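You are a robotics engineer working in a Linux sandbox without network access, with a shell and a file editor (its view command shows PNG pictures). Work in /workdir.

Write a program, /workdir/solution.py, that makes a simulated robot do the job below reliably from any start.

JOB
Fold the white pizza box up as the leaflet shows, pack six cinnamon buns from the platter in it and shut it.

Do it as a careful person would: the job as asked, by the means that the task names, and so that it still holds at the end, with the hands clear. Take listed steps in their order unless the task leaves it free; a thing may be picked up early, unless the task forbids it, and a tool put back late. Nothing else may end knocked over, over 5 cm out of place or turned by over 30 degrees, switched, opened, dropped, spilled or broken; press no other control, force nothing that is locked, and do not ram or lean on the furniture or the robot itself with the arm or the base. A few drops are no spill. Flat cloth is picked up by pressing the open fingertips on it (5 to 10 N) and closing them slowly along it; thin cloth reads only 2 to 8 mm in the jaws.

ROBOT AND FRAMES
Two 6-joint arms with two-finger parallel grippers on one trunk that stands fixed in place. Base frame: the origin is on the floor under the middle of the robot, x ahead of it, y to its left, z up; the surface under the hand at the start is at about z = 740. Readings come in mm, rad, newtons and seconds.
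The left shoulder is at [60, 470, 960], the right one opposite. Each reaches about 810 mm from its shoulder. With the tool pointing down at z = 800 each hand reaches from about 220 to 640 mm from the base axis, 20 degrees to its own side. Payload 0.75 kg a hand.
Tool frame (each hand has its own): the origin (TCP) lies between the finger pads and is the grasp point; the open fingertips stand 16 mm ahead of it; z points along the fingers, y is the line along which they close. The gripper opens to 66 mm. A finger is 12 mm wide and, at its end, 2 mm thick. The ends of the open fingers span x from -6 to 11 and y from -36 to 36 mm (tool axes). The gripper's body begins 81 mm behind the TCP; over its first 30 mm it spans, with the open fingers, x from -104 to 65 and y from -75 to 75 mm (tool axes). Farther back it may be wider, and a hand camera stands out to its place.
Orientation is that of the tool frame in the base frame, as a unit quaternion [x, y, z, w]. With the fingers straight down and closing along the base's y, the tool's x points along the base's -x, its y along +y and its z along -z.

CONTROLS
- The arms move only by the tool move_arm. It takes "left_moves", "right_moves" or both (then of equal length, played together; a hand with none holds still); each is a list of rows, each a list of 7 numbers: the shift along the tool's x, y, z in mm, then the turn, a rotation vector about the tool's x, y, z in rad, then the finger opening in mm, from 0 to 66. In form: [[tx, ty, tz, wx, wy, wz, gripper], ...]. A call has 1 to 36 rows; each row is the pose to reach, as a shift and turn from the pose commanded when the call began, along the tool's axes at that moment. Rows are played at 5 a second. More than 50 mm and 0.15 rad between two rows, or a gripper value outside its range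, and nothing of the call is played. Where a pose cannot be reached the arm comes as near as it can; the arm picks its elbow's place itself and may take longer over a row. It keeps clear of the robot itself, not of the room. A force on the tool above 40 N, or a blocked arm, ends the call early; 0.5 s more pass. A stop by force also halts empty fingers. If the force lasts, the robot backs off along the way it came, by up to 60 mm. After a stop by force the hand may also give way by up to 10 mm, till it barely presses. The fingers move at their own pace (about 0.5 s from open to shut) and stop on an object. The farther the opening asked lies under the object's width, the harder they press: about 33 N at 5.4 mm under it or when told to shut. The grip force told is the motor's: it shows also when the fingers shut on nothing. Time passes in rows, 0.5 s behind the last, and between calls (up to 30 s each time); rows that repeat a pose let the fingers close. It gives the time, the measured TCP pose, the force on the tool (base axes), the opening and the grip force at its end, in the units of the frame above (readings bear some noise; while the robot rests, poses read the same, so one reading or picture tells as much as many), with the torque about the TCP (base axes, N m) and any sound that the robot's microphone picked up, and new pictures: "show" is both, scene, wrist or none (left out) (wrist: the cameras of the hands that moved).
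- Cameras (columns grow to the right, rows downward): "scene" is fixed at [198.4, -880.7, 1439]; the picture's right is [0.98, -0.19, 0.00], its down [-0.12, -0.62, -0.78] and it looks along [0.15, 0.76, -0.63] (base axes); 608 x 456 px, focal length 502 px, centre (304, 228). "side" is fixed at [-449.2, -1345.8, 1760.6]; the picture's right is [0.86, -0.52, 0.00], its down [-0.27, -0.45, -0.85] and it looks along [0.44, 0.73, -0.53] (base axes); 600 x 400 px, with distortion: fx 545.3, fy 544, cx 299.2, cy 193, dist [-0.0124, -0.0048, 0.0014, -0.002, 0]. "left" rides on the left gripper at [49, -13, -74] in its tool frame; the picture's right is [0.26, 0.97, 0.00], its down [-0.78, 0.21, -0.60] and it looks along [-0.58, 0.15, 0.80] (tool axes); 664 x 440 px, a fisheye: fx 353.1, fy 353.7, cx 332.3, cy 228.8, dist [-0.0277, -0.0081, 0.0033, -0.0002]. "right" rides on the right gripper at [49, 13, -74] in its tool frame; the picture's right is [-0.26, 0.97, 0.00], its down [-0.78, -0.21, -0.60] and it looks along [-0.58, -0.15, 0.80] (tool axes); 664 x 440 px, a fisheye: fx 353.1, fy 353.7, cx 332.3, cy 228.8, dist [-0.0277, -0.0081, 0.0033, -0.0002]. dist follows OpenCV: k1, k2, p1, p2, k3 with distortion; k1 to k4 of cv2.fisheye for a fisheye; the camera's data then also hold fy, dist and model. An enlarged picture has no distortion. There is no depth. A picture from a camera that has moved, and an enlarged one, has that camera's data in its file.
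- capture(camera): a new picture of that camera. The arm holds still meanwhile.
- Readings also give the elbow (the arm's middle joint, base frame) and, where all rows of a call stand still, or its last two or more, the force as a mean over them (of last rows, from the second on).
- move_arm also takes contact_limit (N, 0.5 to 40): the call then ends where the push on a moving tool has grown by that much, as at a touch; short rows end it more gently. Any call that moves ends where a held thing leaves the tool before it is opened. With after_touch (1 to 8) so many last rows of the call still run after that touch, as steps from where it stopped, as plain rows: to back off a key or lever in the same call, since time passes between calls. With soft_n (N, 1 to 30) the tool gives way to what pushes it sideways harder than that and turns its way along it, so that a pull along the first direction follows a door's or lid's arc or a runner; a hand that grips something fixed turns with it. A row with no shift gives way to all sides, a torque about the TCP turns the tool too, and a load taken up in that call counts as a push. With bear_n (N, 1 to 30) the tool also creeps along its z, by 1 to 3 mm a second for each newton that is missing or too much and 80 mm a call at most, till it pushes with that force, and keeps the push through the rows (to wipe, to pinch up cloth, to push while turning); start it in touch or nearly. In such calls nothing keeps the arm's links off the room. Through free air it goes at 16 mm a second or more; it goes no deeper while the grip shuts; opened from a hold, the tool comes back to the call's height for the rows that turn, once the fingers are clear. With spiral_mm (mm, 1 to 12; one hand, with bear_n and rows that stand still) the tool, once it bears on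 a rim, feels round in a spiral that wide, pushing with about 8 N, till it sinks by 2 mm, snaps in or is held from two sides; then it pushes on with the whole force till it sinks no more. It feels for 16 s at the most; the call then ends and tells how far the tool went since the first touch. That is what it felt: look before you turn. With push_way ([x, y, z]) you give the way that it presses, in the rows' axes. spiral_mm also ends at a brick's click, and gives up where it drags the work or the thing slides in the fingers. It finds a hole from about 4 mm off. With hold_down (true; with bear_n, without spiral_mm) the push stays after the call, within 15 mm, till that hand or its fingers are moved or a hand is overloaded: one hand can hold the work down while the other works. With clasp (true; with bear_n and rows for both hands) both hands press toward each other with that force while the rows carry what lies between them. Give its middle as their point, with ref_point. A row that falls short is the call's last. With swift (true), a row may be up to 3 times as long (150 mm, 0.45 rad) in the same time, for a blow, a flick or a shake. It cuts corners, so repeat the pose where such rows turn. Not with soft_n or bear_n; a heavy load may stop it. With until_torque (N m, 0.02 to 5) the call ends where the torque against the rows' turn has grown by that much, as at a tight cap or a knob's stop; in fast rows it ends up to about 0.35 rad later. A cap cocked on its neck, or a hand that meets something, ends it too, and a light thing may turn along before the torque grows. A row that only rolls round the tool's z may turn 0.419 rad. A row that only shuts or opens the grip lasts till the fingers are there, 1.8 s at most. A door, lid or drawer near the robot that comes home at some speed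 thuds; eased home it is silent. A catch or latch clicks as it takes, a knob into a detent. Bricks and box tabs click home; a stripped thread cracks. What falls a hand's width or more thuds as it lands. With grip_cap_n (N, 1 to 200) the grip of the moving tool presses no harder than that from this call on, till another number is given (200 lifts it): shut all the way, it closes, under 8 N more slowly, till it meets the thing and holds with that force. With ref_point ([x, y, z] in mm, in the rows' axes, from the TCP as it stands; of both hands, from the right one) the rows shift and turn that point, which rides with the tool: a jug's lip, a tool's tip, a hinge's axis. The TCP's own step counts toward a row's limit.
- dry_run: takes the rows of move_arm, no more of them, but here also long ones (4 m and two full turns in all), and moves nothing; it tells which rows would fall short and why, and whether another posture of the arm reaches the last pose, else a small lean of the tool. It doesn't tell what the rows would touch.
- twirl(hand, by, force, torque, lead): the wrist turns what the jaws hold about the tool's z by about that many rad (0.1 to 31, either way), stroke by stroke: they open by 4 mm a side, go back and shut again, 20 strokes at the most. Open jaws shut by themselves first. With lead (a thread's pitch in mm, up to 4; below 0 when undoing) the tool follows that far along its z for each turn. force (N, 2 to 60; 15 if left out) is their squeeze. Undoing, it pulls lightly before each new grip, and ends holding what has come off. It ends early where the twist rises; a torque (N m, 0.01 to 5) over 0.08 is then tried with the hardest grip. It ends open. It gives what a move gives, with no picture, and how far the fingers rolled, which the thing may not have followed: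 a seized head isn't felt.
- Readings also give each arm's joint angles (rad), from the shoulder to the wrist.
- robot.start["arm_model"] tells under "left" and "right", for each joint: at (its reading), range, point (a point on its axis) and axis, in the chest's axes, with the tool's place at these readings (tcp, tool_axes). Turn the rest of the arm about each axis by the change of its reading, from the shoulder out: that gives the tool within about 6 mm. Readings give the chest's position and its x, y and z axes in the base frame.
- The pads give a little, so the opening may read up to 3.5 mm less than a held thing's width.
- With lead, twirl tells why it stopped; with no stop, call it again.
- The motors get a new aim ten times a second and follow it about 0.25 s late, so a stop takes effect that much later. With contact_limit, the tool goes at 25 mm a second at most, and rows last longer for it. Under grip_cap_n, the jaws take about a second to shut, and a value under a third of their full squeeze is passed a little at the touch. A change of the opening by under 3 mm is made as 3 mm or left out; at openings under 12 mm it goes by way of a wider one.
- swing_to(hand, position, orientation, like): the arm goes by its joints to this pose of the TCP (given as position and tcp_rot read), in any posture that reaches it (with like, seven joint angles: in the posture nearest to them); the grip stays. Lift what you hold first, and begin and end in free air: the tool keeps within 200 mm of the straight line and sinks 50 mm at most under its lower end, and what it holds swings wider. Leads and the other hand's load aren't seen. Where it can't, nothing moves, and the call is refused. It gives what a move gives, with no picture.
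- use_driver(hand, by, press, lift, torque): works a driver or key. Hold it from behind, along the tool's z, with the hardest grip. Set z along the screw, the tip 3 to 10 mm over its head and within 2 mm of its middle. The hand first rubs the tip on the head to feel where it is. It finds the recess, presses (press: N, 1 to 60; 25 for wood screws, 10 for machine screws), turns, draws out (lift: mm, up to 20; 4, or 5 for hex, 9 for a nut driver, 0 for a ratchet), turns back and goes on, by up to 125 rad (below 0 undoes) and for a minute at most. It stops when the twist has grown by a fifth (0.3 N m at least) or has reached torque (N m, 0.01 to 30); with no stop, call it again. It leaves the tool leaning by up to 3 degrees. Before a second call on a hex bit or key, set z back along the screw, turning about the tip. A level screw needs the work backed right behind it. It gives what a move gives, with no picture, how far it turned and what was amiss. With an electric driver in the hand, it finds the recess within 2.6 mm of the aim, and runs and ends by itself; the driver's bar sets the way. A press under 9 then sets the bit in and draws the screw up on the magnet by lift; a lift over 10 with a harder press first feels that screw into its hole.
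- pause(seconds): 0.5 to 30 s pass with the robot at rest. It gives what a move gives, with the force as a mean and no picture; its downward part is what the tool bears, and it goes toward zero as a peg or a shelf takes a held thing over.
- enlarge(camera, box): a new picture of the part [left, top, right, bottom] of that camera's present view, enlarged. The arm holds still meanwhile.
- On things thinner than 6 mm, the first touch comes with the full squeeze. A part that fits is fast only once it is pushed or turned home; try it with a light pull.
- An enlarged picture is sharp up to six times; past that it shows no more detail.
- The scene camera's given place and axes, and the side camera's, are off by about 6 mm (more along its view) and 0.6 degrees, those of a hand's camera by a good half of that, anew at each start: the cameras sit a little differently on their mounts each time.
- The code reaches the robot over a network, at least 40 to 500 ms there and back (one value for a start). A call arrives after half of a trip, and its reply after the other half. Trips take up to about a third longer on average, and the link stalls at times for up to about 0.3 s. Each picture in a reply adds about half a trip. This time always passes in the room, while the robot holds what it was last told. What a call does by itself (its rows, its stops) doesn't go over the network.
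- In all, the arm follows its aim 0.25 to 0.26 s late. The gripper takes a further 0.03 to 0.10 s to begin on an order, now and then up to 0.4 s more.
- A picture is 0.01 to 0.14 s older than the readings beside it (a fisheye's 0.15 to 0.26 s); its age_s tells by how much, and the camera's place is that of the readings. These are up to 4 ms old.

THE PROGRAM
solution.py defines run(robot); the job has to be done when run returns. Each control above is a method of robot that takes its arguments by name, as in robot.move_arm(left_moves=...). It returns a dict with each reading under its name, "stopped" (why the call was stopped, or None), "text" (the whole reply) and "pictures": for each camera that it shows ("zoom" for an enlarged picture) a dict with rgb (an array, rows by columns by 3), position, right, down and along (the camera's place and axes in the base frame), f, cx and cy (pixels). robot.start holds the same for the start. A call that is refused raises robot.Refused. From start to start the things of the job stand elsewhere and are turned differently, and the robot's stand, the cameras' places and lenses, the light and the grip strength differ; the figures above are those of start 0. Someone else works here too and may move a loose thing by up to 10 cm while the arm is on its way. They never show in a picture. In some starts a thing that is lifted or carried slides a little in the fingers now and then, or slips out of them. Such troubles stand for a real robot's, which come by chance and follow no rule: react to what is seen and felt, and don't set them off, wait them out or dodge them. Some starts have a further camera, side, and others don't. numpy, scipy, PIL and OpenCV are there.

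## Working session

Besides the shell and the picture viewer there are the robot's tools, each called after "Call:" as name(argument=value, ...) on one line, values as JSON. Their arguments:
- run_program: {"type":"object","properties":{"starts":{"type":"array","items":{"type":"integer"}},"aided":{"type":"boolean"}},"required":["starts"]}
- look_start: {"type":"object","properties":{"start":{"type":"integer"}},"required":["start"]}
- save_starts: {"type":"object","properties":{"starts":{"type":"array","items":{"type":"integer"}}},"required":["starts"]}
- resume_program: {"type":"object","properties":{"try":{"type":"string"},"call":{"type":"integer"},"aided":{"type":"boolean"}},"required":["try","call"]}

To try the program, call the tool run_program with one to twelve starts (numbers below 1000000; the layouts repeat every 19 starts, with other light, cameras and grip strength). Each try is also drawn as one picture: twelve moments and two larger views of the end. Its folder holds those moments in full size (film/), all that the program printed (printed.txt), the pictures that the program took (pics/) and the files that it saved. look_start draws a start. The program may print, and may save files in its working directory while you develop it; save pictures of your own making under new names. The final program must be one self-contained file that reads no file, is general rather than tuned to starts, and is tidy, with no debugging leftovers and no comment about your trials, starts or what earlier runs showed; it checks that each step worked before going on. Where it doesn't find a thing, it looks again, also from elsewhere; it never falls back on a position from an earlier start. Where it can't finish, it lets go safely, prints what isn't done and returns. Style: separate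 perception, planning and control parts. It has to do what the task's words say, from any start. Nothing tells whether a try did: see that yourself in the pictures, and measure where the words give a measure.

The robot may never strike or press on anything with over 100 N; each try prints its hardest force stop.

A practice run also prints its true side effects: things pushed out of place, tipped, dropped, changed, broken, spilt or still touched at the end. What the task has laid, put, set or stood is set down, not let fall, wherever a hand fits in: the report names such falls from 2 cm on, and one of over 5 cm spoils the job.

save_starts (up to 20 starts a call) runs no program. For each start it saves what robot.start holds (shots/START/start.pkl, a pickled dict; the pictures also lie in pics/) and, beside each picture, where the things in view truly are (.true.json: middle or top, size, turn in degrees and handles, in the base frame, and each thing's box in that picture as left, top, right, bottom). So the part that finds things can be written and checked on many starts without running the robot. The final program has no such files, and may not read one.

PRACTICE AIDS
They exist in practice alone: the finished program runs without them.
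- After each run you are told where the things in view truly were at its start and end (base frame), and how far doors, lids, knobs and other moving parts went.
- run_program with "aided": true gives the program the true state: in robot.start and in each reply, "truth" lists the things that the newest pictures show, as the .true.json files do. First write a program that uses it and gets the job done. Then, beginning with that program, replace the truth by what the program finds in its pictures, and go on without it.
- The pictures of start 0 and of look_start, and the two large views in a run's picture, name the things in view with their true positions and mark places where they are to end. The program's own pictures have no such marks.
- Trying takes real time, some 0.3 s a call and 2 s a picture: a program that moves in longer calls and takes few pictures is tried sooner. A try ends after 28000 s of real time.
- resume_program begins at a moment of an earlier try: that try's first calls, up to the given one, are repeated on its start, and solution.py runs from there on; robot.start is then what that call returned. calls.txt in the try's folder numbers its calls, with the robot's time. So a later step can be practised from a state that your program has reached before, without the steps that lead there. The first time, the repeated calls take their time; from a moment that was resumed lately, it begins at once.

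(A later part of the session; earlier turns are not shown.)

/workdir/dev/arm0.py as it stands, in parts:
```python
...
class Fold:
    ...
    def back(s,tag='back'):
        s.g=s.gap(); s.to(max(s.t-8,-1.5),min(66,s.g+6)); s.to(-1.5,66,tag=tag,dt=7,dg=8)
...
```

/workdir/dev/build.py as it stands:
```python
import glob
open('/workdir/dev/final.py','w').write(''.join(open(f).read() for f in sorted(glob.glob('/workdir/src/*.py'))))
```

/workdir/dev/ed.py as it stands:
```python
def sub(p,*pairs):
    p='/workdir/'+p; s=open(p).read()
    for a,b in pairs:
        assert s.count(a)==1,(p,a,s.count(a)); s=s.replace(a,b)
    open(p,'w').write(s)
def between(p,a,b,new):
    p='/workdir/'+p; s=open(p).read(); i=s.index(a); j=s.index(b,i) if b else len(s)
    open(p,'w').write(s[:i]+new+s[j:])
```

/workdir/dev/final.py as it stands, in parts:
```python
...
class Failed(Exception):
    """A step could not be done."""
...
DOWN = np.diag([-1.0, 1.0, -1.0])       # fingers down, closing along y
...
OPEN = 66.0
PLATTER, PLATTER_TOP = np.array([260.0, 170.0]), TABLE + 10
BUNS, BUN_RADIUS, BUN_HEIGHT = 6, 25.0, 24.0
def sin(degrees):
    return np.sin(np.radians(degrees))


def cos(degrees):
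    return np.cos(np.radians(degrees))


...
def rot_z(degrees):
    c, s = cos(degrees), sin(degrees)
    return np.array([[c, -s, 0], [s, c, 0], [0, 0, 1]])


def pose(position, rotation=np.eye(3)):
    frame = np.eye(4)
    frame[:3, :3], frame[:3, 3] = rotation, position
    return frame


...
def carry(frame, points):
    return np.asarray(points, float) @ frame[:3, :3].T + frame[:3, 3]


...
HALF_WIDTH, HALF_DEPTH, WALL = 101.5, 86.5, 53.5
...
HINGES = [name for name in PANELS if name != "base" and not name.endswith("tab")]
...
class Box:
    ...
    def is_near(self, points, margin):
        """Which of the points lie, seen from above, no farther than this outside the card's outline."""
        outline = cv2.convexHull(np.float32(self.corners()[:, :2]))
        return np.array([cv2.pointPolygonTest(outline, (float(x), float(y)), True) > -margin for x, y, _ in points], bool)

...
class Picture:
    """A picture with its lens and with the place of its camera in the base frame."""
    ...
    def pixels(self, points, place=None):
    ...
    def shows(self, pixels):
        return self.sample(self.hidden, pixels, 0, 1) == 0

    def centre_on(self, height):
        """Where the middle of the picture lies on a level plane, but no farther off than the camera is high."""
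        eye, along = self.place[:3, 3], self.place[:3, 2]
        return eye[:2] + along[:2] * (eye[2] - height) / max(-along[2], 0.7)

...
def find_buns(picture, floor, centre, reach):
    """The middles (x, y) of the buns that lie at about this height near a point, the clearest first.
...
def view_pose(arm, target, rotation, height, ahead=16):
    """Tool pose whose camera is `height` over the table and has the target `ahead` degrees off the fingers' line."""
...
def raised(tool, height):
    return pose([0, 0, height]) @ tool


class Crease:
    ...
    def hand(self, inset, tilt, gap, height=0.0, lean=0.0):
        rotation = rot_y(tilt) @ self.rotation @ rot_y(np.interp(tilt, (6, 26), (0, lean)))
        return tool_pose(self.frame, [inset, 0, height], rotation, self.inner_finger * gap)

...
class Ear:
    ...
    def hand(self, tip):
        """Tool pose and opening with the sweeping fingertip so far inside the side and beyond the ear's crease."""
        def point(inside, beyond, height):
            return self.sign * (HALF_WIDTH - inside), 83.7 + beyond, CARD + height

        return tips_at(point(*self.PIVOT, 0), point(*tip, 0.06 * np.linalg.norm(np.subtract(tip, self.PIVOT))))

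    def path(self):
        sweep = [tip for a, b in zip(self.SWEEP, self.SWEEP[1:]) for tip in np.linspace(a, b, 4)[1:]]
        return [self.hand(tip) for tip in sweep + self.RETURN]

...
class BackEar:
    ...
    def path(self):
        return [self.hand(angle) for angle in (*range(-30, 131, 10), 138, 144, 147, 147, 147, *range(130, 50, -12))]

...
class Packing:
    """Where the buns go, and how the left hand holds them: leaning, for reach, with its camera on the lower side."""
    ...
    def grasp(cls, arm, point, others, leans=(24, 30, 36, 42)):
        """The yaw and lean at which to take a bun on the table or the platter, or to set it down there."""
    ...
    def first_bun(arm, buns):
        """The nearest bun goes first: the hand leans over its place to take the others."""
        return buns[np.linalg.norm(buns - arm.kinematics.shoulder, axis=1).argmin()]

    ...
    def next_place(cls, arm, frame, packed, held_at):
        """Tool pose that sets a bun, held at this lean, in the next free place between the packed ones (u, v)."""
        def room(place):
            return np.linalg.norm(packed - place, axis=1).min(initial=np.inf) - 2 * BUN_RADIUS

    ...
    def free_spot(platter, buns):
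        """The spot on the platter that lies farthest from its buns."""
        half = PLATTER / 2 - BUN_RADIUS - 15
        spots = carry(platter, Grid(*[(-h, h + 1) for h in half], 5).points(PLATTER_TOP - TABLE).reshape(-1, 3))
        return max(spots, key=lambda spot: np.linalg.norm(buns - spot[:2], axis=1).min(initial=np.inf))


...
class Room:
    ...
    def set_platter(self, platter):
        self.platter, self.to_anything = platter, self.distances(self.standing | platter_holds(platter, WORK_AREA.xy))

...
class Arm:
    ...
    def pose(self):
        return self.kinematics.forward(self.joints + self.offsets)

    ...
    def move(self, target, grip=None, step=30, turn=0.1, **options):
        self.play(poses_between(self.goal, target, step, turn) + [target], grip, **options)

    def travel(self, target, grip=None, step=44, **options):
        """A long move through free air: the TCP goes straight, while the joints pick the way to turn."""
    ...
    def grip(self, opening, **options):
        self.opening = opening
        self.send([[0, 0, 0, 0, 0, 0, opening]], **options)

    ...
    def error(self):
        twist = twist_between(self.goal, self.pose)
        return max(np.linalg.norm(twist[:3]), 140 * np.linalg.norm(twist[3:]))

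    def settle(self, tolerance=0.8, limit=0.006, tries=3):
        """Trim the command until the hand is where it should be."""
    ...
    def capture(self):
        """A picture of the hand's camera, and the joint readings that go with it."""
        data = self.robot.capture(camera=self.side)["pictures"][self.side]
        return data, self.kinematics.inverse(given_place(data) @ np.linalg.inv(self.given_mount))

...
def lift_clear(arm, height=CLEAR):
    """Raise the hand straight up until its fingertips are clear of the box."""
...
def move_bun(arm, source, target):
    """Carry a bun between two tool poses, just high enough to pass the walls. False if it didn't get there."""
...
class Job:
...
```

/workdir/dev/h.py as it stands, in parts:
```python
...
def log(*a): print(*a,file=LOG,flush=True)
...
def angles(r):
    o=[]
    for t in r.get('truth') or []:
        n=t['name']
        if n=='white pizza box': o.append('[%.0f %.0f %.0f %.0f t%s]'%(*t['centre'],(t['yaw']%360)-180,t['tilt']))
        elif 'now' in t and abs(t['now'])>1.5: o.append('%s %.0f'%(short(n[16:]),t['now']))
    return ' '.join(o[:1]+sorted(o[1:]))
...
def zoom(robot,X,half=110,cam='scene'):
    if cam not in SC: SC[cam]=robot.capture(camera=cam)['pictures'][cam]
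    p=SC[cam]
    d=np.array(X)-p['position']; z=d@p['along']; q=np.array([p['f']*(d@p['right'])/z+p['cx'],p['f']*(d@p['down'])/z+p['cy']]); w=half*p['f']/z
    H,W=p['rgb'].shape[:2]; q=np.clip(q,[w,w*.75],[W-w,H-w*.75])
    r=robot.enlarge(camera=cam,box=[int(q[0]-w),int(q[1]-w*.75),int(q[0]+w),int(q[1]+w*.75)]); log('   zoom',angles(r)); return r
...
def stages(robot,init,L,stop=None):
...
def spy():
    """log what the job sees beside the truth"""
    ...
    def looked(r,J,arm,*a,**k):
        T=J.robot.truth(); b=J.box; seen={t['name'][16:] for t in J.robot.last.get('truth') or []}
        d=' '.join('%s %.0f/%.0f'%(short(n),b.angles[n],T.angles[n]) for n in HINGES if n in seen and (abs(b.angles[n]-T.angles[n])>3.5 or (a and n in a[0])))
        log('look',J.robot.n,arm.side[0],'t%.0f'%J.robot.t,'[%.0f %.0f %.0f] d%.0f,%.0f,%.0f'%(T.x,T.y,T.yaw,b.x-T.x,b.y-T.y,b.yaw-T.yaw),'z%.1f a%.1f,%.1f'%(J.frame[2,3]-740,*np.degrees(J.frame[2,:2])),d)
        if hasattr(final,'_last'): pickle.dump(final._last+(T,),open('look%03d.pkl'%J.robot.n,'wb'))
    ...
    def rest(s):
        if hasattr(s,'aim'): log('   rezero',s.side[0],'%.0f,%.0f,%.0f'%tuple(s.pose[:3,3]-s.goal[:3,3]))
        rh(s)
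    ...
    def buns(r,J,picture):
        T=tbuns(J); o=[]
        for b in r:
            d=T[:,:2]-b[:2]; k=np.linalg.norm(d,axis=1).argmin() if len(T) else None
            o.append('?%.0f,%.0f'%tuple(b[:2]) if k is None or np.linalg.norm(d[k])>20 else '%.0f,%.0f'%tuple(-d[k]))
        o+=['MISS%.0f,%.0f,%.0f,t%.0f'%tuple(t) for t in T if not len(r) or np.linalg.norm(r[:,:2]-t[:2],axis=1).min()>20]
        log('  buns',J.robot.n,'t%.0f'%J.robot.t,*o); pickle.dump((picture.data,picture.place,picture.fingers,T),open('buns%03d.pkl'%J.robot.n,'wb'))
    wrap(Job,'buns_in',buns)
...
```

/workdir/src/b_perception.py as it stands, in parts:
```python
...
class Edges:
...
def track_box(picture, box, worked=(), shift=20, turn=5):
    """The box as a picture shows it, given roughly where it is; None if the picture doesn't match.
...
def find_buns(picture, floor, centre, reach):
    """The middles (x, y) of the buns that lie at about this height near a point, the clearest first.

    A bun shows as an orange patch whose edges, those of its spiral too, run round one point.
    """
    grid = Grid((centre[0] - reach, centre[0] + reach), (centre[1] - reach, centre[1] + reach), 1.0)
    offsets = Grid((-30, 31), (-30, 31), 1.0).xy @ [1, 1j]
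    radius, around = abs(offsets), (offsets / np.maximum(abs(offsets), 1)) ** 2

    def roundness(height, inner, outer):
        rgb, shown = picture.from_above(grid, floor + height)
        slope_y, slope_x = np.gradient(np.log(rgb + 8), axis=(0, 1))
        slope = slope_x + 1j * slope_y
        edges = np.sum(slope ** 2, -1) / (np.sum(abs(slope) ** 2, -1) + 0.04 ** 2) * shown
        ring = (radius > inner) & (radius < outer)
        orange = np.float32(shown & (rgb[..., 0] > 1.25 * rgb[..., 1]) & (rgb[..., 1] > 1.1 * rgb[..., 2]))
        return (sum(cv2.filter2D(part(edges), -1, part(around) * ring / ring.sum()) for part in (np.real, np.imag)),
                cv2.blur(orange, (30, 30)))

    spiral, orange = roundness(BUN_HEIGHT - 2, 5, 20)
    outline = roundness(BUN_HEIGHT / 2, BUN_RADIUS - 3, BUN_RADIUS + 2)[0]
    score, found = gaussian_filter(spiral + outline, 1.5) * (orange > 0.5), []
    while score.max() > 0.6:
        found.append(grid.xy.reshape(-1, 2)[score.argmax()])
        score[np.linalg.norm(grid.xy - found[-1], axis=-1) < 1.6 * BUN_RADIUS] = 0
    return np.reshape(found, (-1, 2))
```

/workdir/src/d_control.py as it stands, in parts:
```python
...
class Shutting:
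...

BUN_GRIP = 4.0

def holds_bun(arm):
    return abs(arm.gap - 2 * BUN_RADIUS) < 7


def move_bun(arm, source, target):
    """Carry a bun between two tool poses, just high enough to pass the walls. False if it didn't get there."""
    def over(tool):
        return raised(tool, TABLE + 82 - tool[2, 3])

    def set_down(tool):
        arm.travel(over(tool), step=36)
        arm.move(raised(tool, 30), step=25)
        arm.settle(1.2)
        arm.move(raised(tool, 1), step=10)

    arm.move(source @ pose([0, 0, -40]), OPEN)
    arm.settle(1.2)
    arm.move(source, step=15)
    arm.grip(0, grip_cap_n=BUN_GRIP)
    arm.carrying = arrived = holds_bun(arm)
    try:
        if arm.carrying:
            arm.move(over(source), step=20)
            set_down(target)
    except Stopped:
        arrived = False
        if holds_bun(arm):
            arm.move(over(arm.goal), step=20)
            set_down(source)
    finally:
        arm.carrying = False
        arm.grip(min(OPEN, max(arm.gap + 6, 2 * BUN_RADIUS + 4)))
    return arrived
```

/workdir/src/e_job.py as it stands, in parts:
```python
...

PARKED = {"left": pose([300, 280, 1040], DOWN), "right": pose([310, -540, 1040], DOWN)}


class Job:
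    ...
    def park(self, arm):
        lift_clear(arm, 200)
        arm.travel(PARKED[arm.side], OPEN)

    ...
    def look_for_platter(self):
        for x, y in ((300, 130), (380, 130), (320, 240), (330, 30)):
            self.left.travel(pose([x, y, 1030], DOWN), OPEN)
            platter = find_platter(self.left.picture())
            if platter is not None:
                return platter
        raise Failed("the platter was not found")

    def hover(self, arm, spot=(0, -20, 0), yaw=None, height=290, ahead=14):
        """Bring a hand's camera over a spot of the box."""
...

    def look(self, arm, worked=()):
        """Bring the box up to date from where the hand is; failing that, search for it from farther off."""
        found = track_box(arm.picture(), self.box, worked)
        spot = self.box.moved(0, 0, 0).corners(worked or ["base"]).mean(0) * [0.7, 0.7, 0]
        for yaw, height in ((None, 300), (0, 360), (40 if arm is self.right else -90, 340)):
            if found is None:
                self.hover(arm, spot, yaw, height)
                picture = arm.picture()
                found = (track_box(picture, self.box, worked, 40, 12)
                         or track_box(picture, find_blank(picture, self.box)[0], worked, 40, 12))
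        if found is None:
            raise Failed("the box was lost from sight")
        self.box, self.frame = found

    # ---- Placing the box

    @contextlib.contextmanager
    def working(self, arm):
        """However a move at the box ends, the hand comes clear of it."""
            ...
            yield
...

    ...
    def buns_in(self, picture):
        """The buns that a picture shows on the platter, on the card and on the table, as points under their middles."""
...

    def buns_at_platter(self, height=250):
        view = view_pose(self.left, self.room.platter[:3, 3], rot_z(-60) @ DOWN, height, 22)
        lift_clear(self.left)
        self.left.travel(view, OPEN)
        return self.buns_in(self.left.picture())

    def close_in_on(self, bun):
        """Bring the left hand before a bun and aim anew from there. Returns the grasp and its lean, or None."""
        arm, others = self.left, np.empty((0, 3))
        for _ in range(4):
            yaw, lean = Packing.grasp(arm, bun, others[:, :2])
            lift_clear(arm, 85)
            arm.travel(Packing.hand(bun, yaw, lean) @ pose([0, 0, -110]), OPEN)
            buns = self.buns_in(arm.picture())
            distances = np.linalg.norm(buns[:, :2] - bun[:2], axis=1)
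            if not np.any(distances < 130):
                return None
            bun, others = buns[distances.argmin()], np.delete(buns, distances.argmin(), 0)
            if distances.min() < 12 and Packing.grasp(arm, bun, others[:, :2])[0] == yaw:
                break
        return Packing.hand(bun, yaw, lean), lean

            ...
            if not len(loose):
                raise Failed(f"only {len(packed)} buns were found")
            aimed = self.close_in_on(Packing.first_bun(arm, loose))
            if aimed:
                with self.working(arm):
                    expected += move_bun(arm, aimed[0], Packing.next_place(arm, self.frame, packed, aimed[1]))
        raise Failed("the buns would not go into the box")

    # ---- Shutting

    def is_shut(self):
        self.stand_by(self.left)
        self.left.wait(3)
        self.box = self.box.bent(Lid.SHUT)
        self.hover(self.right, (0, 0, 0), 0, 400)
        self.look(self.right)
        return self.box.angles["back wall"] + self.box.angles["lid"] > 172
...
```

Call:
resume_program(try="069_start12", call=806, aided=true)

```text
start 12: the program ran to its end; ended at 1809 s after 233 calls; force stops 1, the hardest at 48 N; side effects: none; picture: runs/075_start12/film.png
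truly, at the start (base frame, mm): white pizza box middle [437.0, -230.0, 741.0], turned -178.0 degrees; cinnamon bun middle [392.0, 38.0, 762.0], turned 165.0 degrees; white pizza box inside top [437.0, -231.0, 743.0], turned -178.0 degrees; cinnamon bun middle [561.0, 63.0, 762.0], turned 73.0 degrees; cinnamon bun middle [477.0, 50.0, 762.0], turned -61.0 degrees; cinnamon bun middle [548.0, 146.0, 762.0], turned 6.0 degrees; cinnamon bun middle [380.0, 121.0, 762.0], turned 98.0 degrees; cinnamon bun middle [464.0, 133.0, 762.0], turned -128.0 degrees; white pizza box right front ear middle [305.0, -122.0, 741.0], turned to -0.0 degrees (shut 90.0, open 0.0); white pizza box right side middle [309.0, -234.0, 741.0], turned to 0.0 degrees (shut 90.0, open 0.0); white pizza box front wall middle [433.0, -116.0, 741.0], turned to -0.0 degrees (shut 90.0, open 0.0); white pizza box wall top middle [432.0, -86.0, 741.0], turned to -0.0 degrees (shut 90.0, open 0.0); white pizza box inner wall middle [431.0, -57.0, 741.0], turned to -0.0 degrees (shut 90.0, open 0.0); white pizza box right back ear middle [314.0, -347.0, 741.0], turned to 0.0 degrees (shut 90.0, open 0.0); white pizza box back wall middle [441.0, -343.0, 741.0], turned to -0.0 degrees (shut 90.0, open 0.0); platter middle [470.0, 92.0, 745.0], turned -82.0 degrees
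truly, at the end (base frame, mm): white pizza box middle [315.0, -102.0, 741.0], turned -180.0 degrees; cinnamon bun middle [373.0, -138.0, 755.0], turned 131.0 degrees; white pizza box inside top [315.0, -103.0, 743.0], turned -180.0 degrees; cinnamon bun middle [259.0, -139.0, 755.0], turned 151.0 degrees; cinnamon bun middle [315.0, -138.0, 755.0], turned -7.0 degrees; cinnamon bun middle [370.0, -74.0, 755.0], turned -60.0 degrees; cinnamon bun middle [257.0, -76.0, 755.0], turned -6.0 degrees; cinnamon bun middle [392.0, 38.0, 762.0], turned 165.0 degrees; white pizza box lid flap middle [316.0, -391.0, 854.0], turned to 44.4 degrees (shut 90.0, open 0.0); white pizza box lid middle [316.0, -310.0, 799.0], turned to -0.8 degrees (shut 90.0, open 0.0); white pizza box right lid wing middle [220.0, -305.0, 819.0], turned to 94.3 degrees (shut 90.0, open 0.0); white pizza box left lid wing middle [414.0, -304.0, 819.0], turned to 86.4 degrees (shut 90.0, open 0.0); platter middle [470.0, 92.0, 745.0], turned -82.0 degrees; white pizza box wall top middle [314.0, -18.0, 795.0], turned to 83.8 degrees (shut 90.0, open 0.0); white pizza box left front ear middle [387.0, -18.0, 769.0], turned to 89.6 degrees (shut 90.0, open 0.0); white pizza box front wall middle [314.0, -15.0, 768.0], turned to 89.5 degrees (shut 90.0, open 0.0)
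truly, parts that move: white pizza box right front ear turns from 90 (shut) to 0 (open) degrees: -0 at the start, -0 to 90.3 on the way, 89.6 at the end; white pizza box right side turns from 90 (shut) to 0 (open) degrees: 0 at the start, 0 to 89 on the way, 89 at the end; white pizza box front wall turns from 90 (shut) to 0 (open) degrees: -0 at the start, -0 to 90.5 on the way, 89.5 at the end; white pizza box wall top turns from 90 (shut) to 0 (open) degrees: -0 at the start, -0 to 84.6 on the way, 83.8 at the end; white pizza box inner wall turns from 90 (shut) to 0 (open) degrees: -0 at the start, -0 to 95.4 on the way, 95.4 at the end; white pizza box right back ear turns from 90 (shut) to 0 (open) degrees: 0 at the start, 0 to 85.6 on the way, 85.6 at the end; white pizza box back wall turns from 90 (shut) to 0 (open) degrees: -0 at the start, -0.2 to 25.9 on the way, 25.9 at the end; white pizza box left lid wing turns from 90 (shut) to 0 (open) degrees: 29.3 at the start, 29.3 to 161.7 on the way, 86.4 at the end
```

```bash
cd /workdir && dev/M 90
```

```text
runs/075_start12
packed
   rezero l 3,3,1
  buns 853 t1558 4,-1 4,-2 3,-3 6,-6 3,-4 MISS392,38,762,t0
   rezero l -2,-2,0
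  buns 856 t1562 4,-5 5,-5 3,-9 4,-5 MISS560,63,762,t0 MISS476,50,762,t0
  buns 859 t1565 4,-5 5,-5 3,-9 4,-5 MISS560,63,762,t0 MISS476,50,762,t0
  buns 862 t1568 4,-5 5,-5 4,-10 5,-6 MISS560,63,762,t0 MISS476,50,762,t0
  buns 865 t1572 4,-4 5,-5 3,-9 4,-5 MISS560,63,762,t0 MISS476,50,762,t0
  grip l t1579 e1,-2,-0 F-4,4,3 g 45.0 7.6 [315 -101 741 0 t0] lf 44 
  moved True l t1592 e2,1,-1 F-3,5,0 g 54.2 0.0 [315 -101 741 0 t0] bw 26 lbe 87 rbe 86 
look 881 l t1597 [315 -101 0] d2,-2,-0 z0.1 a0.0,0.0 wt 88/84 
  buns 882 t1597 5,-1 8,-2 7,-4 4,-5 MISS548,146,762,t0 MISS464,133,762,t0
packed 61,-39
   rezero l 1,2,2
  buns 885 t1602 3,-2 3,-4 5,-7 2,-5 MISS373,-138,755,t0 MISS392,38,762,t0
  buns 888 t1606 6,-4 3,-0 5,-5 MISS373,-138,755,t0 MISS560,63,762,t0 MISS476,50,762,t0
  buns 891 t1609 5,-4 2,1 4,-5 3,-6 MISS373,-138,755,t0 MISS476,50,762,t0
  buns 894 t1612 5,-4 2,0 4,-5 MISS373,-138,755,t0 MISS560,63,762,t0 MISS476,50,762,t0
  buns 897 t1615 6,-4 3,0 5,-6 4,-6 MISS373,-138,755,t0 MISS476,50,762,t0
  grip l t1624 e1,-0,-1 F-2,2,2 g 46.6 1.9 [315 -101 741 0 t0] lbe 87 lf 44 
  moved True l t1635 e1,-2,-1 F-11,19,4 g 54.2 0.0 [315 -101 741 0 t0] bw 26 lbe 87 rbe 86 
   rezero l 3,2,0
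look 912 l t1640 [315 -101 0] d2,-2,-0 z0.2 a0.0,0.0 wt 88/84 
  buns 913 t1640 4,-2 8,-2 6,-4 4,-5 MISS259,-139,755,t0 MISS548,146,762,t0
   rezero l -2,-2,-0
look 916 l t1645 [315 -101 0] d3,-2,-0 z-0.1 a-0.0,0.0 wt 88/84 
  buns 917 t1645 1,-3 3,-2 5,-5 MISS476,50,762,t0 MISS548,146,762,t0 MISS560,63,762,t0
packed -56,-38 60,-39
   rezero l 2,3,-2
  buns 920 t1650 3,-3 5,-6 2,-4 MISS373,-138,755,t0 MISS259,-139,755,t0 MISS392,38,762,t0
   rezero l -2,-3,3
  buns 923 t1654 4,-5 3,-4 -2,-0 MISS373,-138,755,t0 MISS259,-139,755,t0 MISS392,38,762,t0
  buns 926 t1658 5,-5 3,-4 MISS373,-138,755,t0 MISS259,-139,755,t0 MISS392,38,762,t0 MISS560,63,762,t0
  buns 929 t1661 5,-5 3,-4 MISS373,-138,755,t0 MISS259,-139,755,t0 MISS392,38,762,t0 MISS560,63,762,t0
  buns 932 t1664 5,-4 3,-3 MISS373,-138,755,t0 MISS259,-139,755,t0 MISS392,38,762,t0 MISS560,63,762,t0
  grip l t1674 e1,-2,-0 F-8,6,3 g 46.8 6.9 [315 -101 741 0 t0] lf 44 rlw 94 
   rezero l -4,-1,-2
  moved True l t1687 e2,-1,0 F3,-5,-1 g 54.0 0.0 [315 -102 741 0 t0] bw 26 lbe 87 rbe 86 
   rezero l 0,-0,3
look 950 l t1692 [315 -102 0] d2,-2,-0 z0.2 a0.0,0.0 wt 88/84 
  buns 951 t1692 5,-2 8,-2 6,-4 3,-5 5,-6 MISS259,-139,755,t0
look 954 l t1697 [315 -102 0] d2,-1,-0 z-0.0 a-0.0,0.0 wt 88/84 
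  buns 955 t1697 1,-3 2,-2 5,-4 2,3 MISS476,50,762,t0 MISS560,63,762,t0
packed -57,-38 60,-39 -1,-32
   rezero l 1,2,-5
  buns 958 t1702 3,-3 5,-6 MISS373,-138,755,t0 MISS259,-139,755,t0 MISS315,-138,755,t0 MISS392,38,762,t0
   rezero l -1,-1,5
  buns 961 t1706 4,-4 5,-7 1,-5 1,-6 MISS259,-139,755,t0 MISS392,38,762,t0
  buns 964 t1709 5,-4 9,-11 1,-4 1,-6 MISS259,-139,755,t0 MISS392,38,762,t0
  buns 967 t1712 5,-4 5,-7 1,-4 1,-5 MISS259,-139,755,t0 MISS392,38,762,t0
  buns 970 t1716 5,-4 10,-11 1,-4 1,-6 MISS259,-139,755,t0 MISS392,38,762,t0
  grip l t1726 e2,-1,-0 F-7,6,3 g 43.2 2.7 [315 -102 741 0 t0] lbe 87 lf 44 
   rezero l -4,-1,-2
  moved True l t1738 e-1,2,-4 F4,-8,0 g 54.4 0.0 [315 -102 741 0 t0] bw 26 lbe 87 
   rezero l -0,-2,7
   rezero l -1,1,-2
look 988 l t1743 [315 -102 0] d1,-1,-0 z-0.1 a-0.0,0.0 wt 88/84 
  buns 989 t1743 5,-2 7,-4 3,-3 3,-4 4,-5 MISS259,-139,755,t0
look 992 l t1748 [315 -102 0] d3,-1,-0 z-0.0 a0.0,0.0 wt 88/84 
  buns 993 t1748 2,-3 3,-2 4,-3 5,-3 2,1 MISS560,63,762,t0
packed -56,-38 56,26 60,-38 -1,-34
   rezero l 3,1,-0
  buns 996 t1753 6,-6 MISS373,-138,755,t0 MISS259,-139,755,t0 MISS315,-138,755,t0 MISS370,-74,755,t0 MISS392,38,762,t0
   rezero l -2,-3,0
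  buns 999 t1757 6,-6 MISS373,-138,755,t0 MISS259,-139,755,t0 MISS315,-138,755,t0 MISS370,-74,755,t0 MISS392,38,762,t0
  buns 1002 t1760 4,-5 MISS373,-138,755,t0 MISS259,-139,755,t0 MISS315,-138,755,t0 MISS370,-74,755,t0 MISS392,38,762,t0
  buns 1005 t1763 5,-6 MISS373,-138,755,t0 MISS259,-139,755,t0 MISS315,-138,755,t0 MISS370,-74,755,t0 MISS392,38,762,t0
  buns 1008 t1766 4,-6 MISS373,-138,755,t0 MISS259,-139,755,t0 MISS315,-138,755,t0 MISS370,-74,755,t0 MISS392,38,762,t0
  grip l t1774 e-1,-1,0 F-6,5,3 g 46.0 6.7 [315 -102 741 0 t0] lbe 87 lf 44 
  moved True l t1785 e0,1,-2 F2,-4,2 g 54.4 0.1 [315 -102 741 0 t0] bw 26 rbe 86 
   rezero l 2,-1,5
look 1023 l t1791 [315 -102 0] d2,-1,-0 z-0.1 a0.0,0.0 wt 88/84 
  buns 1024 t1791 5,-2 3,-1 3,-3 3,-4 4,-5 MISS259,-139,755,t0
   rezero l 1,-1,-7
look 1027 l t1796 [315 -102 0] d3,-1,-0 z-0.0 a-0.0,0.0 wt 88/84 
  buns 1028 t1796 1,-3 3,-1 2,-1 5,-3 5,-3 1,4
packed -58,25 -57,-38 57,26 60,-38 -2,-31
  buns 1031 t1800 MISS373,-138,755,t0 MISS259,-139,755,t0 MISS315,-138,755,t0 MISS370,-74,755,t0 MISS257,-76,755,t0 MISS392,38,762,t0
   rezero l -2,-1,3
  buns 1034 t1804 MISS373,-138,755,t0 MISS259,-139,755,t0 MISS315,-138,755,t0 MISS370,-74,755,t0 MISS257,-76,755,t0 MISS392,38,762,t0
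  buns 1037 t1808 MISS373,-138,755,t0 MISS259,-139,755,t0 MISS315,-138,755,t0 MISS370,-74,755,t0 MISS257,-76,755,t0 MISS392,38,762,t0
Traceback (most recent call last):
final.Failed: only 5 buns were found
   zoom [315 -102 741 0 t0] lf 44 llw 86 rlw 94 
```

```bash
cd /workdir && head -22 runs/075_start12/log.txt | cut -c1-170; ls runs/075_start12/*.pkl | wc -l; cat > dev/vb.py <<'EOF'
import sys,pickle,glob; sys.path.insert(0,'/workdir/dev')
from final import *
from PIL import Image
run=glob.glob('/workdir/runs/%s_*'%sys.argv[1])[0]; ims=[]
for n in sys.argv[2:]:
    data,place,fingers,T=pickle.load(open('%s/buns%s.pkl'%(run,n),'rb')); p=Picture(data,place,fingers); im=np.array(data['rgb']).copy()
    im[p.hidden>0]=im[p.hidden>0]*0.6+np.array([0,0,90])
    for t in T: cv2.circle(im,tuple(np.int32(p.pixels(t[:3]+[0,0,10]))),3,(0,255,0),-1)
    ims.append(im)
while len(ims)%2: ims.append(ims[0]*0)
Image.fromarray(np.vstack([np.hstack(ims[k:k+2]) for k in range(0,len(ims),2)])).save('/tmp/m.png')
EOF
python3 dev/vb.py 075 853 856 1024 1034
```

```text
== lid
slide left side [ 318. -108.] 4
   rezero r -4,2,-2
look 815 r t1490 [317 -102 4] d3,-1,-0 z0.1 a0.0,0.0 wt 89/84 iw 90/95
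slide left side [ 318. -108.] 0
look 824 r t1505 [317 -105 0] d2,-1,-0 z-0.0 a0.0,0.0 wt 88/84 iw 90/95
look 827 r t1510 [317 -105 0] d2,-2,-0 z-0.1 a0.0,0.0 wt 88/84
   rezero l -1,-3,3
  raised r t1536 e-1,-1,-0 F-0,-1,-6 g 36.2 0.1 [316 -105 741 0 t0] fw 90 iw 95 lbe 87 lf 44 ls 89 rfe 90 rs 89 wt 85
look 843 r t1542 [315 -101 0] d2,-4,-0 z0.0 a0.0,0.0 wt 88/84 iw 90/95
CKPT lid call 844 t1545 real 89 [315 -101 741 0 t0] fw 90 iw 95 lbe 87 ls 89 rbe 86 rfe 90 rs 89 wt 84
== pack
look 849 l t1553 [315 -101 0] d2,-2,-0 z0.1 a0.0,0.0 wt 88/84 iw 90/95
  buns 850 t1553 5,-2 8,-3 7,-5 MISS548,146,762,t0 MISS380,121,762,t0 MISS464,133,762,t0
packed
   rezero l 3,3,1
  buns 853 t1558 4,-1 4,-2 3,-3 6,-6 3,-4 MISS392,38,762,t0
   rezero l -2,-2,0
  buns 856 t1562 4,-5 5,-5 3,-9 4,-5 MISS560,63,762,t0 MISS476,50,762,t0
  buns 859 t1565 4,-5 5,-5 3,-9 4,-5 MISS560,63,762,t0 MISS476,50,762,t0
  buns 862 t1568 4,-5 5,-5 4,-10 5,-6 MISS560,63,762,t0 MISS476,50,762,t0
  buns 865 t1572 4,-4 5,-5 3,-9 4,-5 MISS560,63,762,t0 MISS476,50,762,t0
52
```

View /tmp/m.png

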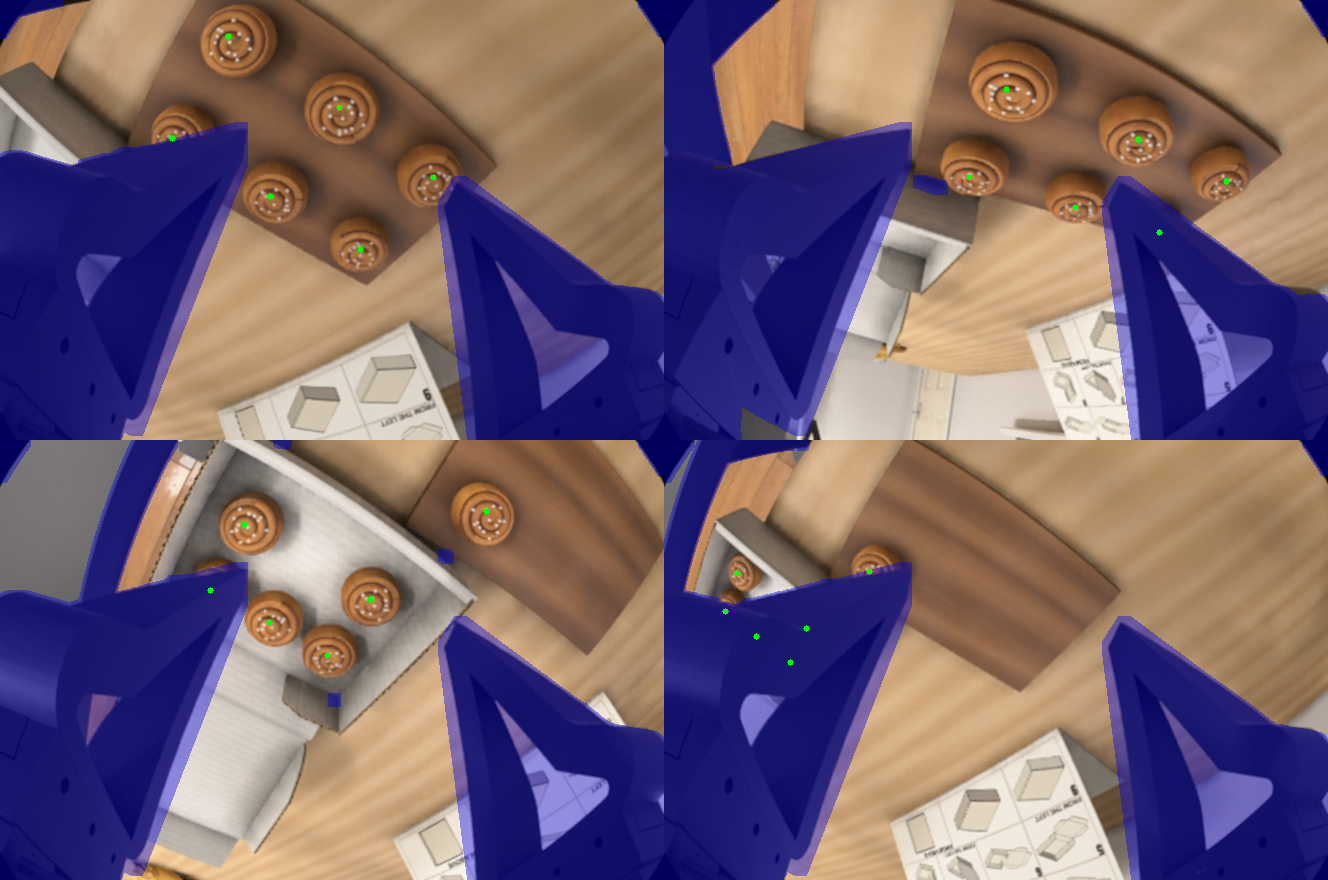

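```bash
cd /workdir && cat > dev/t_bun.py <<'EOF'
import sys,pickle,glob; sys.path.insert(0,'/workdir/dev')
from final import *
np.set_printoptions(suppress=True,precision=1,linewidth=200)
A=[];B=[];meta=[]
for f in sorted(glob.glob('/workdir/runs/%s_*/buns*.pkl'%sys.argv[1])):
    data,place,fingers,T=pickle.load(open(f,'rb')); p=Picture(data,place,fingers)
    for floor in (750,743):
        TT=T[abs(T[:,2]-12-floor)<3]
        if not len(TT): continue
        for b in find_buns(p,floor,p.centre_on(floor),280):
            d=b-TT[:,:2]; k=np.linalg.norm(d,axis=1).argmin()
            if np.linalg.norm(d[k])>20: continue
            ring=TT[k,:3]+[[25*cos(a),25*sin(a),0] for a in range(0,360,30)]
            vis=p.shows(p.pixels(ring)).mean(); s=(TT[k,:2]-place[:2,3])/(place[2,3]-TT[k,2])
            meta.append([*s,*d[k],vis,floor])
m=np.array(meta); g=m[m[:,4]==1]
A=np.vstack([np.c_[np.ones(len(g)),np.zeros(len(g)),g[:,0]],np.c_[np.zeros(len(g)),np.ones(len(g)),g[:,1]]]); B=np.r_[g[:,2],g[:,3]]
x=np.linalg.lstsq(A,B,rcond=None)[0]; print(len(g),len(m),x,(A@x-B).std())
r=np.linalg.norm(m[:,2:4]-x[:2]-x[2]*m[:,:2],axis=1)
for lo,hi in ((0,.5),(.5,.7),(.7,.9),(.9,1.1)):
    k=(m[:,4]>=lo)&(m[:,4]<hi); print(lo,k.sum(),r[k].mean() if k.any() else '',r[k].max() if k.any() else '')
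EOF
python3 dev/t_bun.py 075
```

```text
97 118 [ 3.5 -3.4  1.4] 1.9417760634754984
0 0  
0.5 0  
0.7 12 4.249380904740769 8.896172943542053
0.9 106 2.179396313156045 8.885460848479806
```

```bash
cd /workdir && cat > /tmp/e.py <<'EOF'
import sys; sys.path.insert(0,'/workdir/dev')
from ed import *
between('src/e_job.py','    def buns_at_platter','    # ---- Shutting','''    def loose_buns(self):
        """The buns on and about the platter. The fingers hide some of the table, so the hand turns till it sees any."""
        for yaw, height in BUN_VIEWS:
            lift_clear(self.left)
            self.left.travel(view_pose(self.left, self.room.platter[:3, 3], rot_z(yaw) @ DOWN, height, 22), OPEN)
            buns = self.buns_in(self.left.picture())
            loose = buns[(buns[:, 2] == PLATTER_TOP) | ~self.box.is_near(buns, 0)]
            if len(loose):
                break
        return loose

    def packed_buns(self, expected):
        """The (u, v) of the buns in the box, from as many views as it takes to see the expected number."""
        packed = np.empty((0, 2))
        for yaw, height in BUN_VIEWS:
            self.hover(self.left, (0, 0, 0), yaw, height, 24)
            buns = self.buns_in(self.look(self.left))
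            for bun in carry(np.linalg.inv(self.frame), buns)[:, :2]:
                if np.all(abs(bun) < (HALF_WIDTH, HALF_DEPTH)) and np.all(np.linalg.norm(packed - bun, axis=1) > 35):
                    packed = np.vstack([packed, bun])
            if len(packed) >= expected:
                break
        return packed

    def close_in_on(self, bun, buns):
        """Bring the left hand before one of the buns and aim from there. Returns the grasp and its lean, or None."""
        yaw, lean = Packing.grasp(self.left, bun, buns[np.any(buns != bun, 1), :2])
        lift_clear(self.left)
        self.left.travel(Packing.hand(bun, yaw, lean) @ pose([0, 0, -110]), OPEN)
        for seen in self.buns_in(self.left.picture()):
            if np.linalg.norm(seen - bun) < 22:
                return Packing.hand(seen, yaw, lean), lean
        return None

    def stray_buns(self):
        for yaw in (90, 20):
            self.hover(self.right, (0, 20, 0), yaw, 340)
            buns = self.buns_in(self.look(self.right))
            strays = buns[(buns[:, 2] < PLATTER_TOP) & self.box.is_near(buns, 60)]
            if len(strays):
                break
        return strays

    def clear_blank(self):
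        """Put any bun that lies on the blank, or close to it, back on the platter."""
        arm = self.left
        for _ in range(6):
            strays = self.stray_buns()
            if not len(strays):
                return
            self.park(self.right)
            others = self.loose_buns(every_view=True)[:, :2]
            spot = Packing.free_spot(self.room.platter, others)
            aimed = self.close_in_on(strays[0], strays)
            if aimed:
                with self.working(arm):
                    move_bun(arm, aimed[0], Packing.hand(spot, *Packing.grasp(arm, spot, others, [aimed[1]])))
            self.park(arm)
        raise Failed("the blank could not be cleared")

    def pack(self):
        arm, expected = self.left, 0
        self.park(self.right)
        with contextlib.suppress(Failed):
            self.room.set_platter(self.look_for_platter())
        for _ in range(2 * BUNS + 3):
            packed = self.packed_buns(expected)
            if len(packed) >= BUNS:
                return
            loose, expected = self.loose_buns(), len(packed) + 1
            if not len(loose):
                raise Failed(f"only {len(packed)} buns were found")
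            aimed = self.close_in_on(Packing.first_bun(arm, loose), loose)
            if aimed:
                with self.working(arm):
                    move_bun(arm, aimed[0], Packing.next_place(arm, self.frame, packed, aimed[1]))
        raise Failed("the buns would not go into the box")

''')
between('src/e_job.py','    def loose_buns','    def close_in_on','''    def loose_buns(self, expected=1):
        """The buns on and about the platter, from as many views as it takes to see the expected number."""
        loose = np.empty((0, 3))
        for yaw, height in BUN_VIEWS:
            lift_clear(self.left)
            self.left.travel(view_pose(self.left, self.room.platter[:3, 3], rot_z(yaw) @ DOWN, height, 22), OPEN)
            buns = self.buns_in(self.left.picture())
            loose = merge_buns(loose, buns[(buns[:, 2] == PLATTER_TOP) | ~self.box.is_near(buns, 0)])
            if len(loose) >= expected:
                break
        return loose

    def packed_buns(self, expected):
        """The (u, v) of the buns in the box, from as many views as it takes to see the expected number."""
        packed = np.empty((0, 2))
        for yaw, height in BUN_VIEWS:
            self.hover(self.left, (0, 0, 0), yaw, height, 24)
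            buns = self.buns_in(self.look(self.left))
            buns = carry(np.linalg.inv(self.frame), buns)[:, :2]
            packed = merge_buns(packed, buns[np.all(abs(buns) < (HALF_WIDTH, HALF_DEPTH), 1)])
            if len(packed) >= expected:
                break
        return packed

''')
sub('src/e_job.py',('self.loose_buns(every_view=True)','self.loose_buns(BUNS - len(strays))'),
('''PARKED = {"left": pose([300, 280, 1040], DOWN), "right": pose([310, -540, 1040], DOWN)}
''','''PARKED = {"left": pose([300, 280, 1040], DOWN), "right": pose([310, -540, 1040], DOWN)}
BUN_VIEWS = ((-30, 300), (-75, 280), (-110, 330), (0, 420))     # yaws and heights; the fingers hide some of each view
'''),
('''        """Bring the box up to date from where the hand is; failing that, search for it from farther off."""
        found = track_box(arm.picture(), self.box, worked)
''','''        """Bring the box up to date from where the hand is, or else from farther off. Returns the picture."""
        picture = arm.picture()
        found = track_box(picture, self.box, worked)
'''),
('''        self.box, self.frame = found

''','''        self.box, self.frame = found
        return picture

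'''))
open('/workdir/src/b_perception.py','a').write('''

def merge_buns(known, seen):
    """The known buns, and those of the newly seen ones that lie elsewhere."""
    return np.vstack([known] + [bun for bun in seen if np.all(np.linalg.norm(known - bun, axis=1) > 1.4 * BUN_RADIUS)])
''')
sub('src/b_perception.py',('roundness(BUN_HEIGHT - 2, 5, 20)','roundness(BUN_HEIGHT - 1, 5, 20)'))
sub('dev/h.py',("""        o+=['MISS%.0f,%.0f,%.0f,t%.0f'%tuple(t) for t in T if not len(r) or np.linalg.norm(r[:,:2]-t[:2],axis=1).min()>20]
        log('  buns',J.robot.n,'t%.0f'%J.robot.t,*o);""","""        o=['%d/%d'%(len(r),len(T))]+[x for x in o if x[0]=='?' or np.hypot(*map(float,x.split(',')))>8]+['TILT%.0f,%.0f,%.0f,t%.0f'%tuple(t) for t in T if t[3]>5]
        if len(o)>1: log('  buns',J.robot.n,'t%.0f'%J.robot.t,*o)
       """),
("""        log('look',J.robot.n,""","""        if not a and max(abs(b.x-T.x),abs(b.y-T.y))<6 and all(abs(b.angles[n]-T.angles[n])<7 for n in HINGES if n in seen): return
        log('look',J.robot.n,"""),
("""        if hasattr(s,'aim'): log('   rezero'""","""        if hasattr(s,'aim') and s.error()>8: log('   rezero'"""))
EOF
python3 /tmp/e.py && python3 dev/build.py && cat > solution.py <<'EOF'
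import sys; sys.path.insert(0,'/workdir/dev')
from h import *
spy()
def dents(J):
    L=J.left; J.park(J.right); buns=J.loose_buns(6); log(buns)
    for b,cap in zip(buns,(2,3,4,6,9,14)):
        T,lean=J.close_in_on(b,buns)
        L.move(T@pose([0,0,-40]),OPEN); L.settle(1.2); L.move(T,step=15); L.grip(0,grip_cap_n=cap); o=['%.1f/%.1f'%(L.gap,L.reading['left_grasp_force'])]
        for k in (10,20,20,20,10,1,1): L.move(raised(T,k)); o.append('%.1f/%.1f'%(L.gap,L.reading['left_grasp_force']))
        L.grip(58); lift_clear(L); log('cap',cap,b,*o)
    r=J.robot.capture(camera='left'); log([t for t in r['truth'] if 'bun' in t['name']]); zoom(J.robot,[470,92,760],150)
def run(robot):
    stages(robot,Job,[('lid',None),('dents',dents)])
EOF
```

```text
(no output)
```

Call:
resume_program(try="075_start12", call=844, aided=true)

```text
start 12: the program ran to its end; ended at 1698 s after 108 calls; force stops 0; side effects: bun broken; picture: runs/076_start12/film.png
truly, at the start (base frame, mm): white pizza box middle [437.0, -230.0, 741.0], turned -178.0 degrees; cinnamon bun middle [392.0, 38.0, 762.0], turned 165.0 degrees; white pizza box inside top [437.0, -231.0, 743.0], turned -178.0 degrees; cinnamon bun middle [561.0, 63.0, 762.0], turned 73.0 degrees; cinnamon bun middle [477.0, 50.0, 762.0], turned -61.0 degrees; cinnamon bun middle [548.0, 146.0, 762.0], turned 6.0 degrees; cinnamon bun middle [380.0, 121.0, 762.0], turned 98.0 degrees; cinnamon bun middle [464.0, 133.0, 762.0], turned -128.0 degrees; white pizza box right front ear middle [305.0, -122.0, 741.0], turned to -0.0 degrees (shut 90.0, open 0.0); white pizza box right side middle [309.0, -234.0, 741.0], turned to 0.0 degrees (shut 90.0, open 0.0); white pizza box front wall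 middle [433.0, -116.0, 741.0], turned to -0.0 degrees (shut 90.0, open 0.0); white pizza box wall top middle [432.0, -86.0, 741.0], turned to -0.0 degrees (shut 90.0, open 0.0); white pizza box inner wall middle [431.0, -57.0, 741.0], turned to -0.0 degrees (shut 90.0, open 0.0); white pizza box right back ear middle [314.0, -347.0, 741.0], turned to 0.0 degrees (shut 90.0, open 0.0); white pizza box back wall middle [441.0, -343.0, 741.0], turned to -0.0 degrees (shut 90.0, open 0.0); platter middle [470.0, 92.0, 745.0], turned -82.0 degrees
truly, at the end (base frame, mm): white pizza box middle [315.0, -101.0, 741.0], turned -180.0 degrees; cinnamon bun middle [391.0, 37.0, 762.0], turned 165.0 degrees; white pizza box inside top [315.0, -103.0, 743.0], turned -180.0 degrees; cinnamon bun middle [559.0, 63.0, 762.0], turned 73.0 degrees; cinnamon bun middle [476.0, 52.0, 762.0], turned -57.0 degrees; cinnamon bun middle [545.0, 145.0, 762.0], turned 7.0 degrees; cinnamon bun middle [379.0, 122.0, 762.0], turned 100.0 degrees; cinnamon bun middle [465.0, 135.0, 762.0], turned -127.0 degrees; platter middle [470.0, 92.0, 745.0], turned -82.0 degrees; white pizza box left front ear middle [387.0, -18.0, 769.0], turned to 89.6 degrees (shut 90.0, open 0.0); white pizza box left side middle [417.0, -101.0, 768.0], turned to 89.0 degrees (shut 90.0, open 0.0); white pizza box wall top middle [314.0, -18.0, 795.0], turned to 83.8 degrees (shut 90.0, open 0.0); white pizza box front wall middle [314.0, -14.0, 768.0], turned to 89.5 degrees (shut 90.0, open 0.0); white pizza box inner wall middle [314.0, -22.0, 769.0], turned to 95.4 degrees (shut 90.0, open 0.0); white pizza box lid flap middle [316.0, -391.0, 854.0], turned to 44.4 degrees (shut 90.0, open 0.0); white pizza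 box left back ear middle [388.0, -186.0, 769.0], turned to 86.8 degrees (shut 90.0, open 0.0)
truly, parts that move: white pizza box right front ear turns from 90 (shut) to 0 (open) degrees: -0 at the start, -0 to -0 on the way, -0 at the end; white pizza box right side turns from 90 (shut) to 0 (open) degrees: 0 at the start, 0 to 89 on the way, 89 at the end; white pizza box front wall turns from 90 (shut) to 0 (open) degrees: -0 at the start, -0 to 90.5 on the way, 89.5 at the end; white pizza box wall top turns from 90 (shut) to 0 (open) degrees: -0 at the start, -0 to 84.6 on the way, 83.8 at the end; white pizza box inner wall turns from 90 (shut) to 0 (open) degrees: -0 at the start, -0 to 95.4 on the way, 95.4 at the end; white pizza box right back ear turns from 90 (shut) to 0 (open) degrees: 0 at the start, 0 to 85.6 on the way, 85.6 at the end; white pizza box back wall turns from 90 (shut) to 0 (open) degrees: -0 at the start, -0.2 to 0.2 on the way, -0.1 at the end; white pizza box lid flap turns from 90 (shut) to 0 (open) degrees: 44.3 at the start, 44.2 to 52.3 on the way, 44.4 at the end
```

```bash
cd /workdir && cat $(ls -d runs/* | tail -1)/log.txt | cut -c1-700 | tail -30
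```

```text
== dents
[[383.7 119.7 750. ]
 [467.7 130.7 750. ]
 [394.7  35.7 750. ]
 [552.7 141.7 750. ]
 [564.7  57.7 750. ]
 [477.7  50.7 750. ]]
cap 2 [383.7 119.7 750. ] 45.2/1.5 45.0/1.7 45.0/1.8 45.0/1.7 45.0/1.8 45.0/1.7 45.0/2.2 45.0/1.9
cap 3 [467.7 130.7 750. ] 45.6/4.1 44.8/2.1 44.8/1.8 44.8/2.0 44.8/1.5 44.8/1.8 44.8/1.9 44.8/1.8
  buns 882 t1600 5/6 6,-6
cap 4 [394.7  35.7 750. ] 45.6/8.0 42.0/3.5 42.0/4.0 42.0/3.2 42.0/3.9 42.0/4.1 42.0/3.6 42.2/3.9
cap 6 [552.7 141.7 750. ] 43.6/3.4 42.8/3.7 41.8/4.1 41.8/4.2 41.8/3.9 41.8/4.2 41.8/4.3 41.8/4.0
cap 9 [564.7  57.7 750. ] 45.6/2.3 40.4/6.9 40.0/6.2 40.0/5.8 40.0/6.1 40.0/6.3 40.0/5.4 40.0/5.8
  buns 933 t1672 4/6 6,-9
cap 14 [477.7  50.7 750. ] 37.6/9.9 33.6/10.9 31.2/11.5 29.6/11.4 29.2/11.2 29.2/11.2 29.2/11.6 29.2/12.1
[{'name': 'cinnamon bun', 'centre': [391.0, 37.0, 762.0], 'size': [50.0, 49.0, 24.0], 'yaw': 165.0, 'tilt': 0, 'foot_top_z': [750.0, 775.0]}, {'name': 'cinnamon bun', 'centre': [559.0, 63.0, 762.0], 'size': [50.0, 49.0, 24.0], 'yaw': 73.0, 'tilt': 0, 'foot_top_z': [750.0, 775.0]}, {'name': 'cinnamon bun', 'centre': [476.0, 52.0, 762.0], 'size': [50.0, 49.0, 24.0], 'yaw': -57.0, 'tilt': 0, 'foot_top_z': [750.0, 775.0]}, {'name': 'cinnamon bun', 'centre': [545.0, 145.0, 762.0], 'size': [50.0, 49.0, 24.0], 'yaw': 7.0, 'tilt': 0, 'foot_top_z': [750.0, 775.0]}, {'name': 'cinnamon bun', 'centre': [379.0, 122.0, 762.0], 'size': [50.0, 49.0, 24.0], 'yaw': 100.0, 'tilt': 0, 'foot_top_z': [750.0, 775.
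   zoom [315 -101 741 0 t0] fw 90 iw 95 lbe 87 lf 44 lfe 90 ls 89 wt 84
CKPT dents call 952 t1698 real 170 [315 -101 741 0 t0] fw 90 iw 95 lbe 87 lf 44 lfe 90 ls 89 wt 84
```

```bash
cd /workdir && cat > /tmp/e.py <<'EOF'
import sys; sys.path.insert(0,'/workdir/dev')
from ed import *
sub('src/d_control.py',('BUN_GRIP = 4.0','BUN_GRIP = 3.0'),
('return abs(arm.gap - 2 * BUN_RADIUS) < 7','return 1.4 * BUN_RADIUS < arm.gap < 2.2 * BUN_RADIUS'),
('''just high enough to pass the walls. False if it didn't get there."""''','''just high enough to pass the walls. If the way is barred, it goes back."""'''),
('''    arm.carrying = arrived = holds_bun(arm)
    try:
        if arm.carrying:
            arm.move(over(source), step=20)
            set_down(target)
    except Stopped:
        arrived = False
''','''    arm.carrying = True
    try:
        arm.move(over(source), step=20)
        if holds_bun(arm):
            set_down(target)
    except Stopped:
'''),
('''2 * BUN_RADIUS + 4)))
    return arrived
''','''2 * BUN_RADIUS + 4)))
'''))
EOF
python3 /tmp/e.py && python3 dev/build.py && cat > solution.py <<'EOF'
import sys; sys.path.insert(0,'/workdir/dev')
from h import *
spy()
def run(robot):
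    stages(robot,Job,[('lid',None),('pack',Job.pack),('shut',Job.shut),('end',Job.retire)])
EOF
```

```text
(no output)
```

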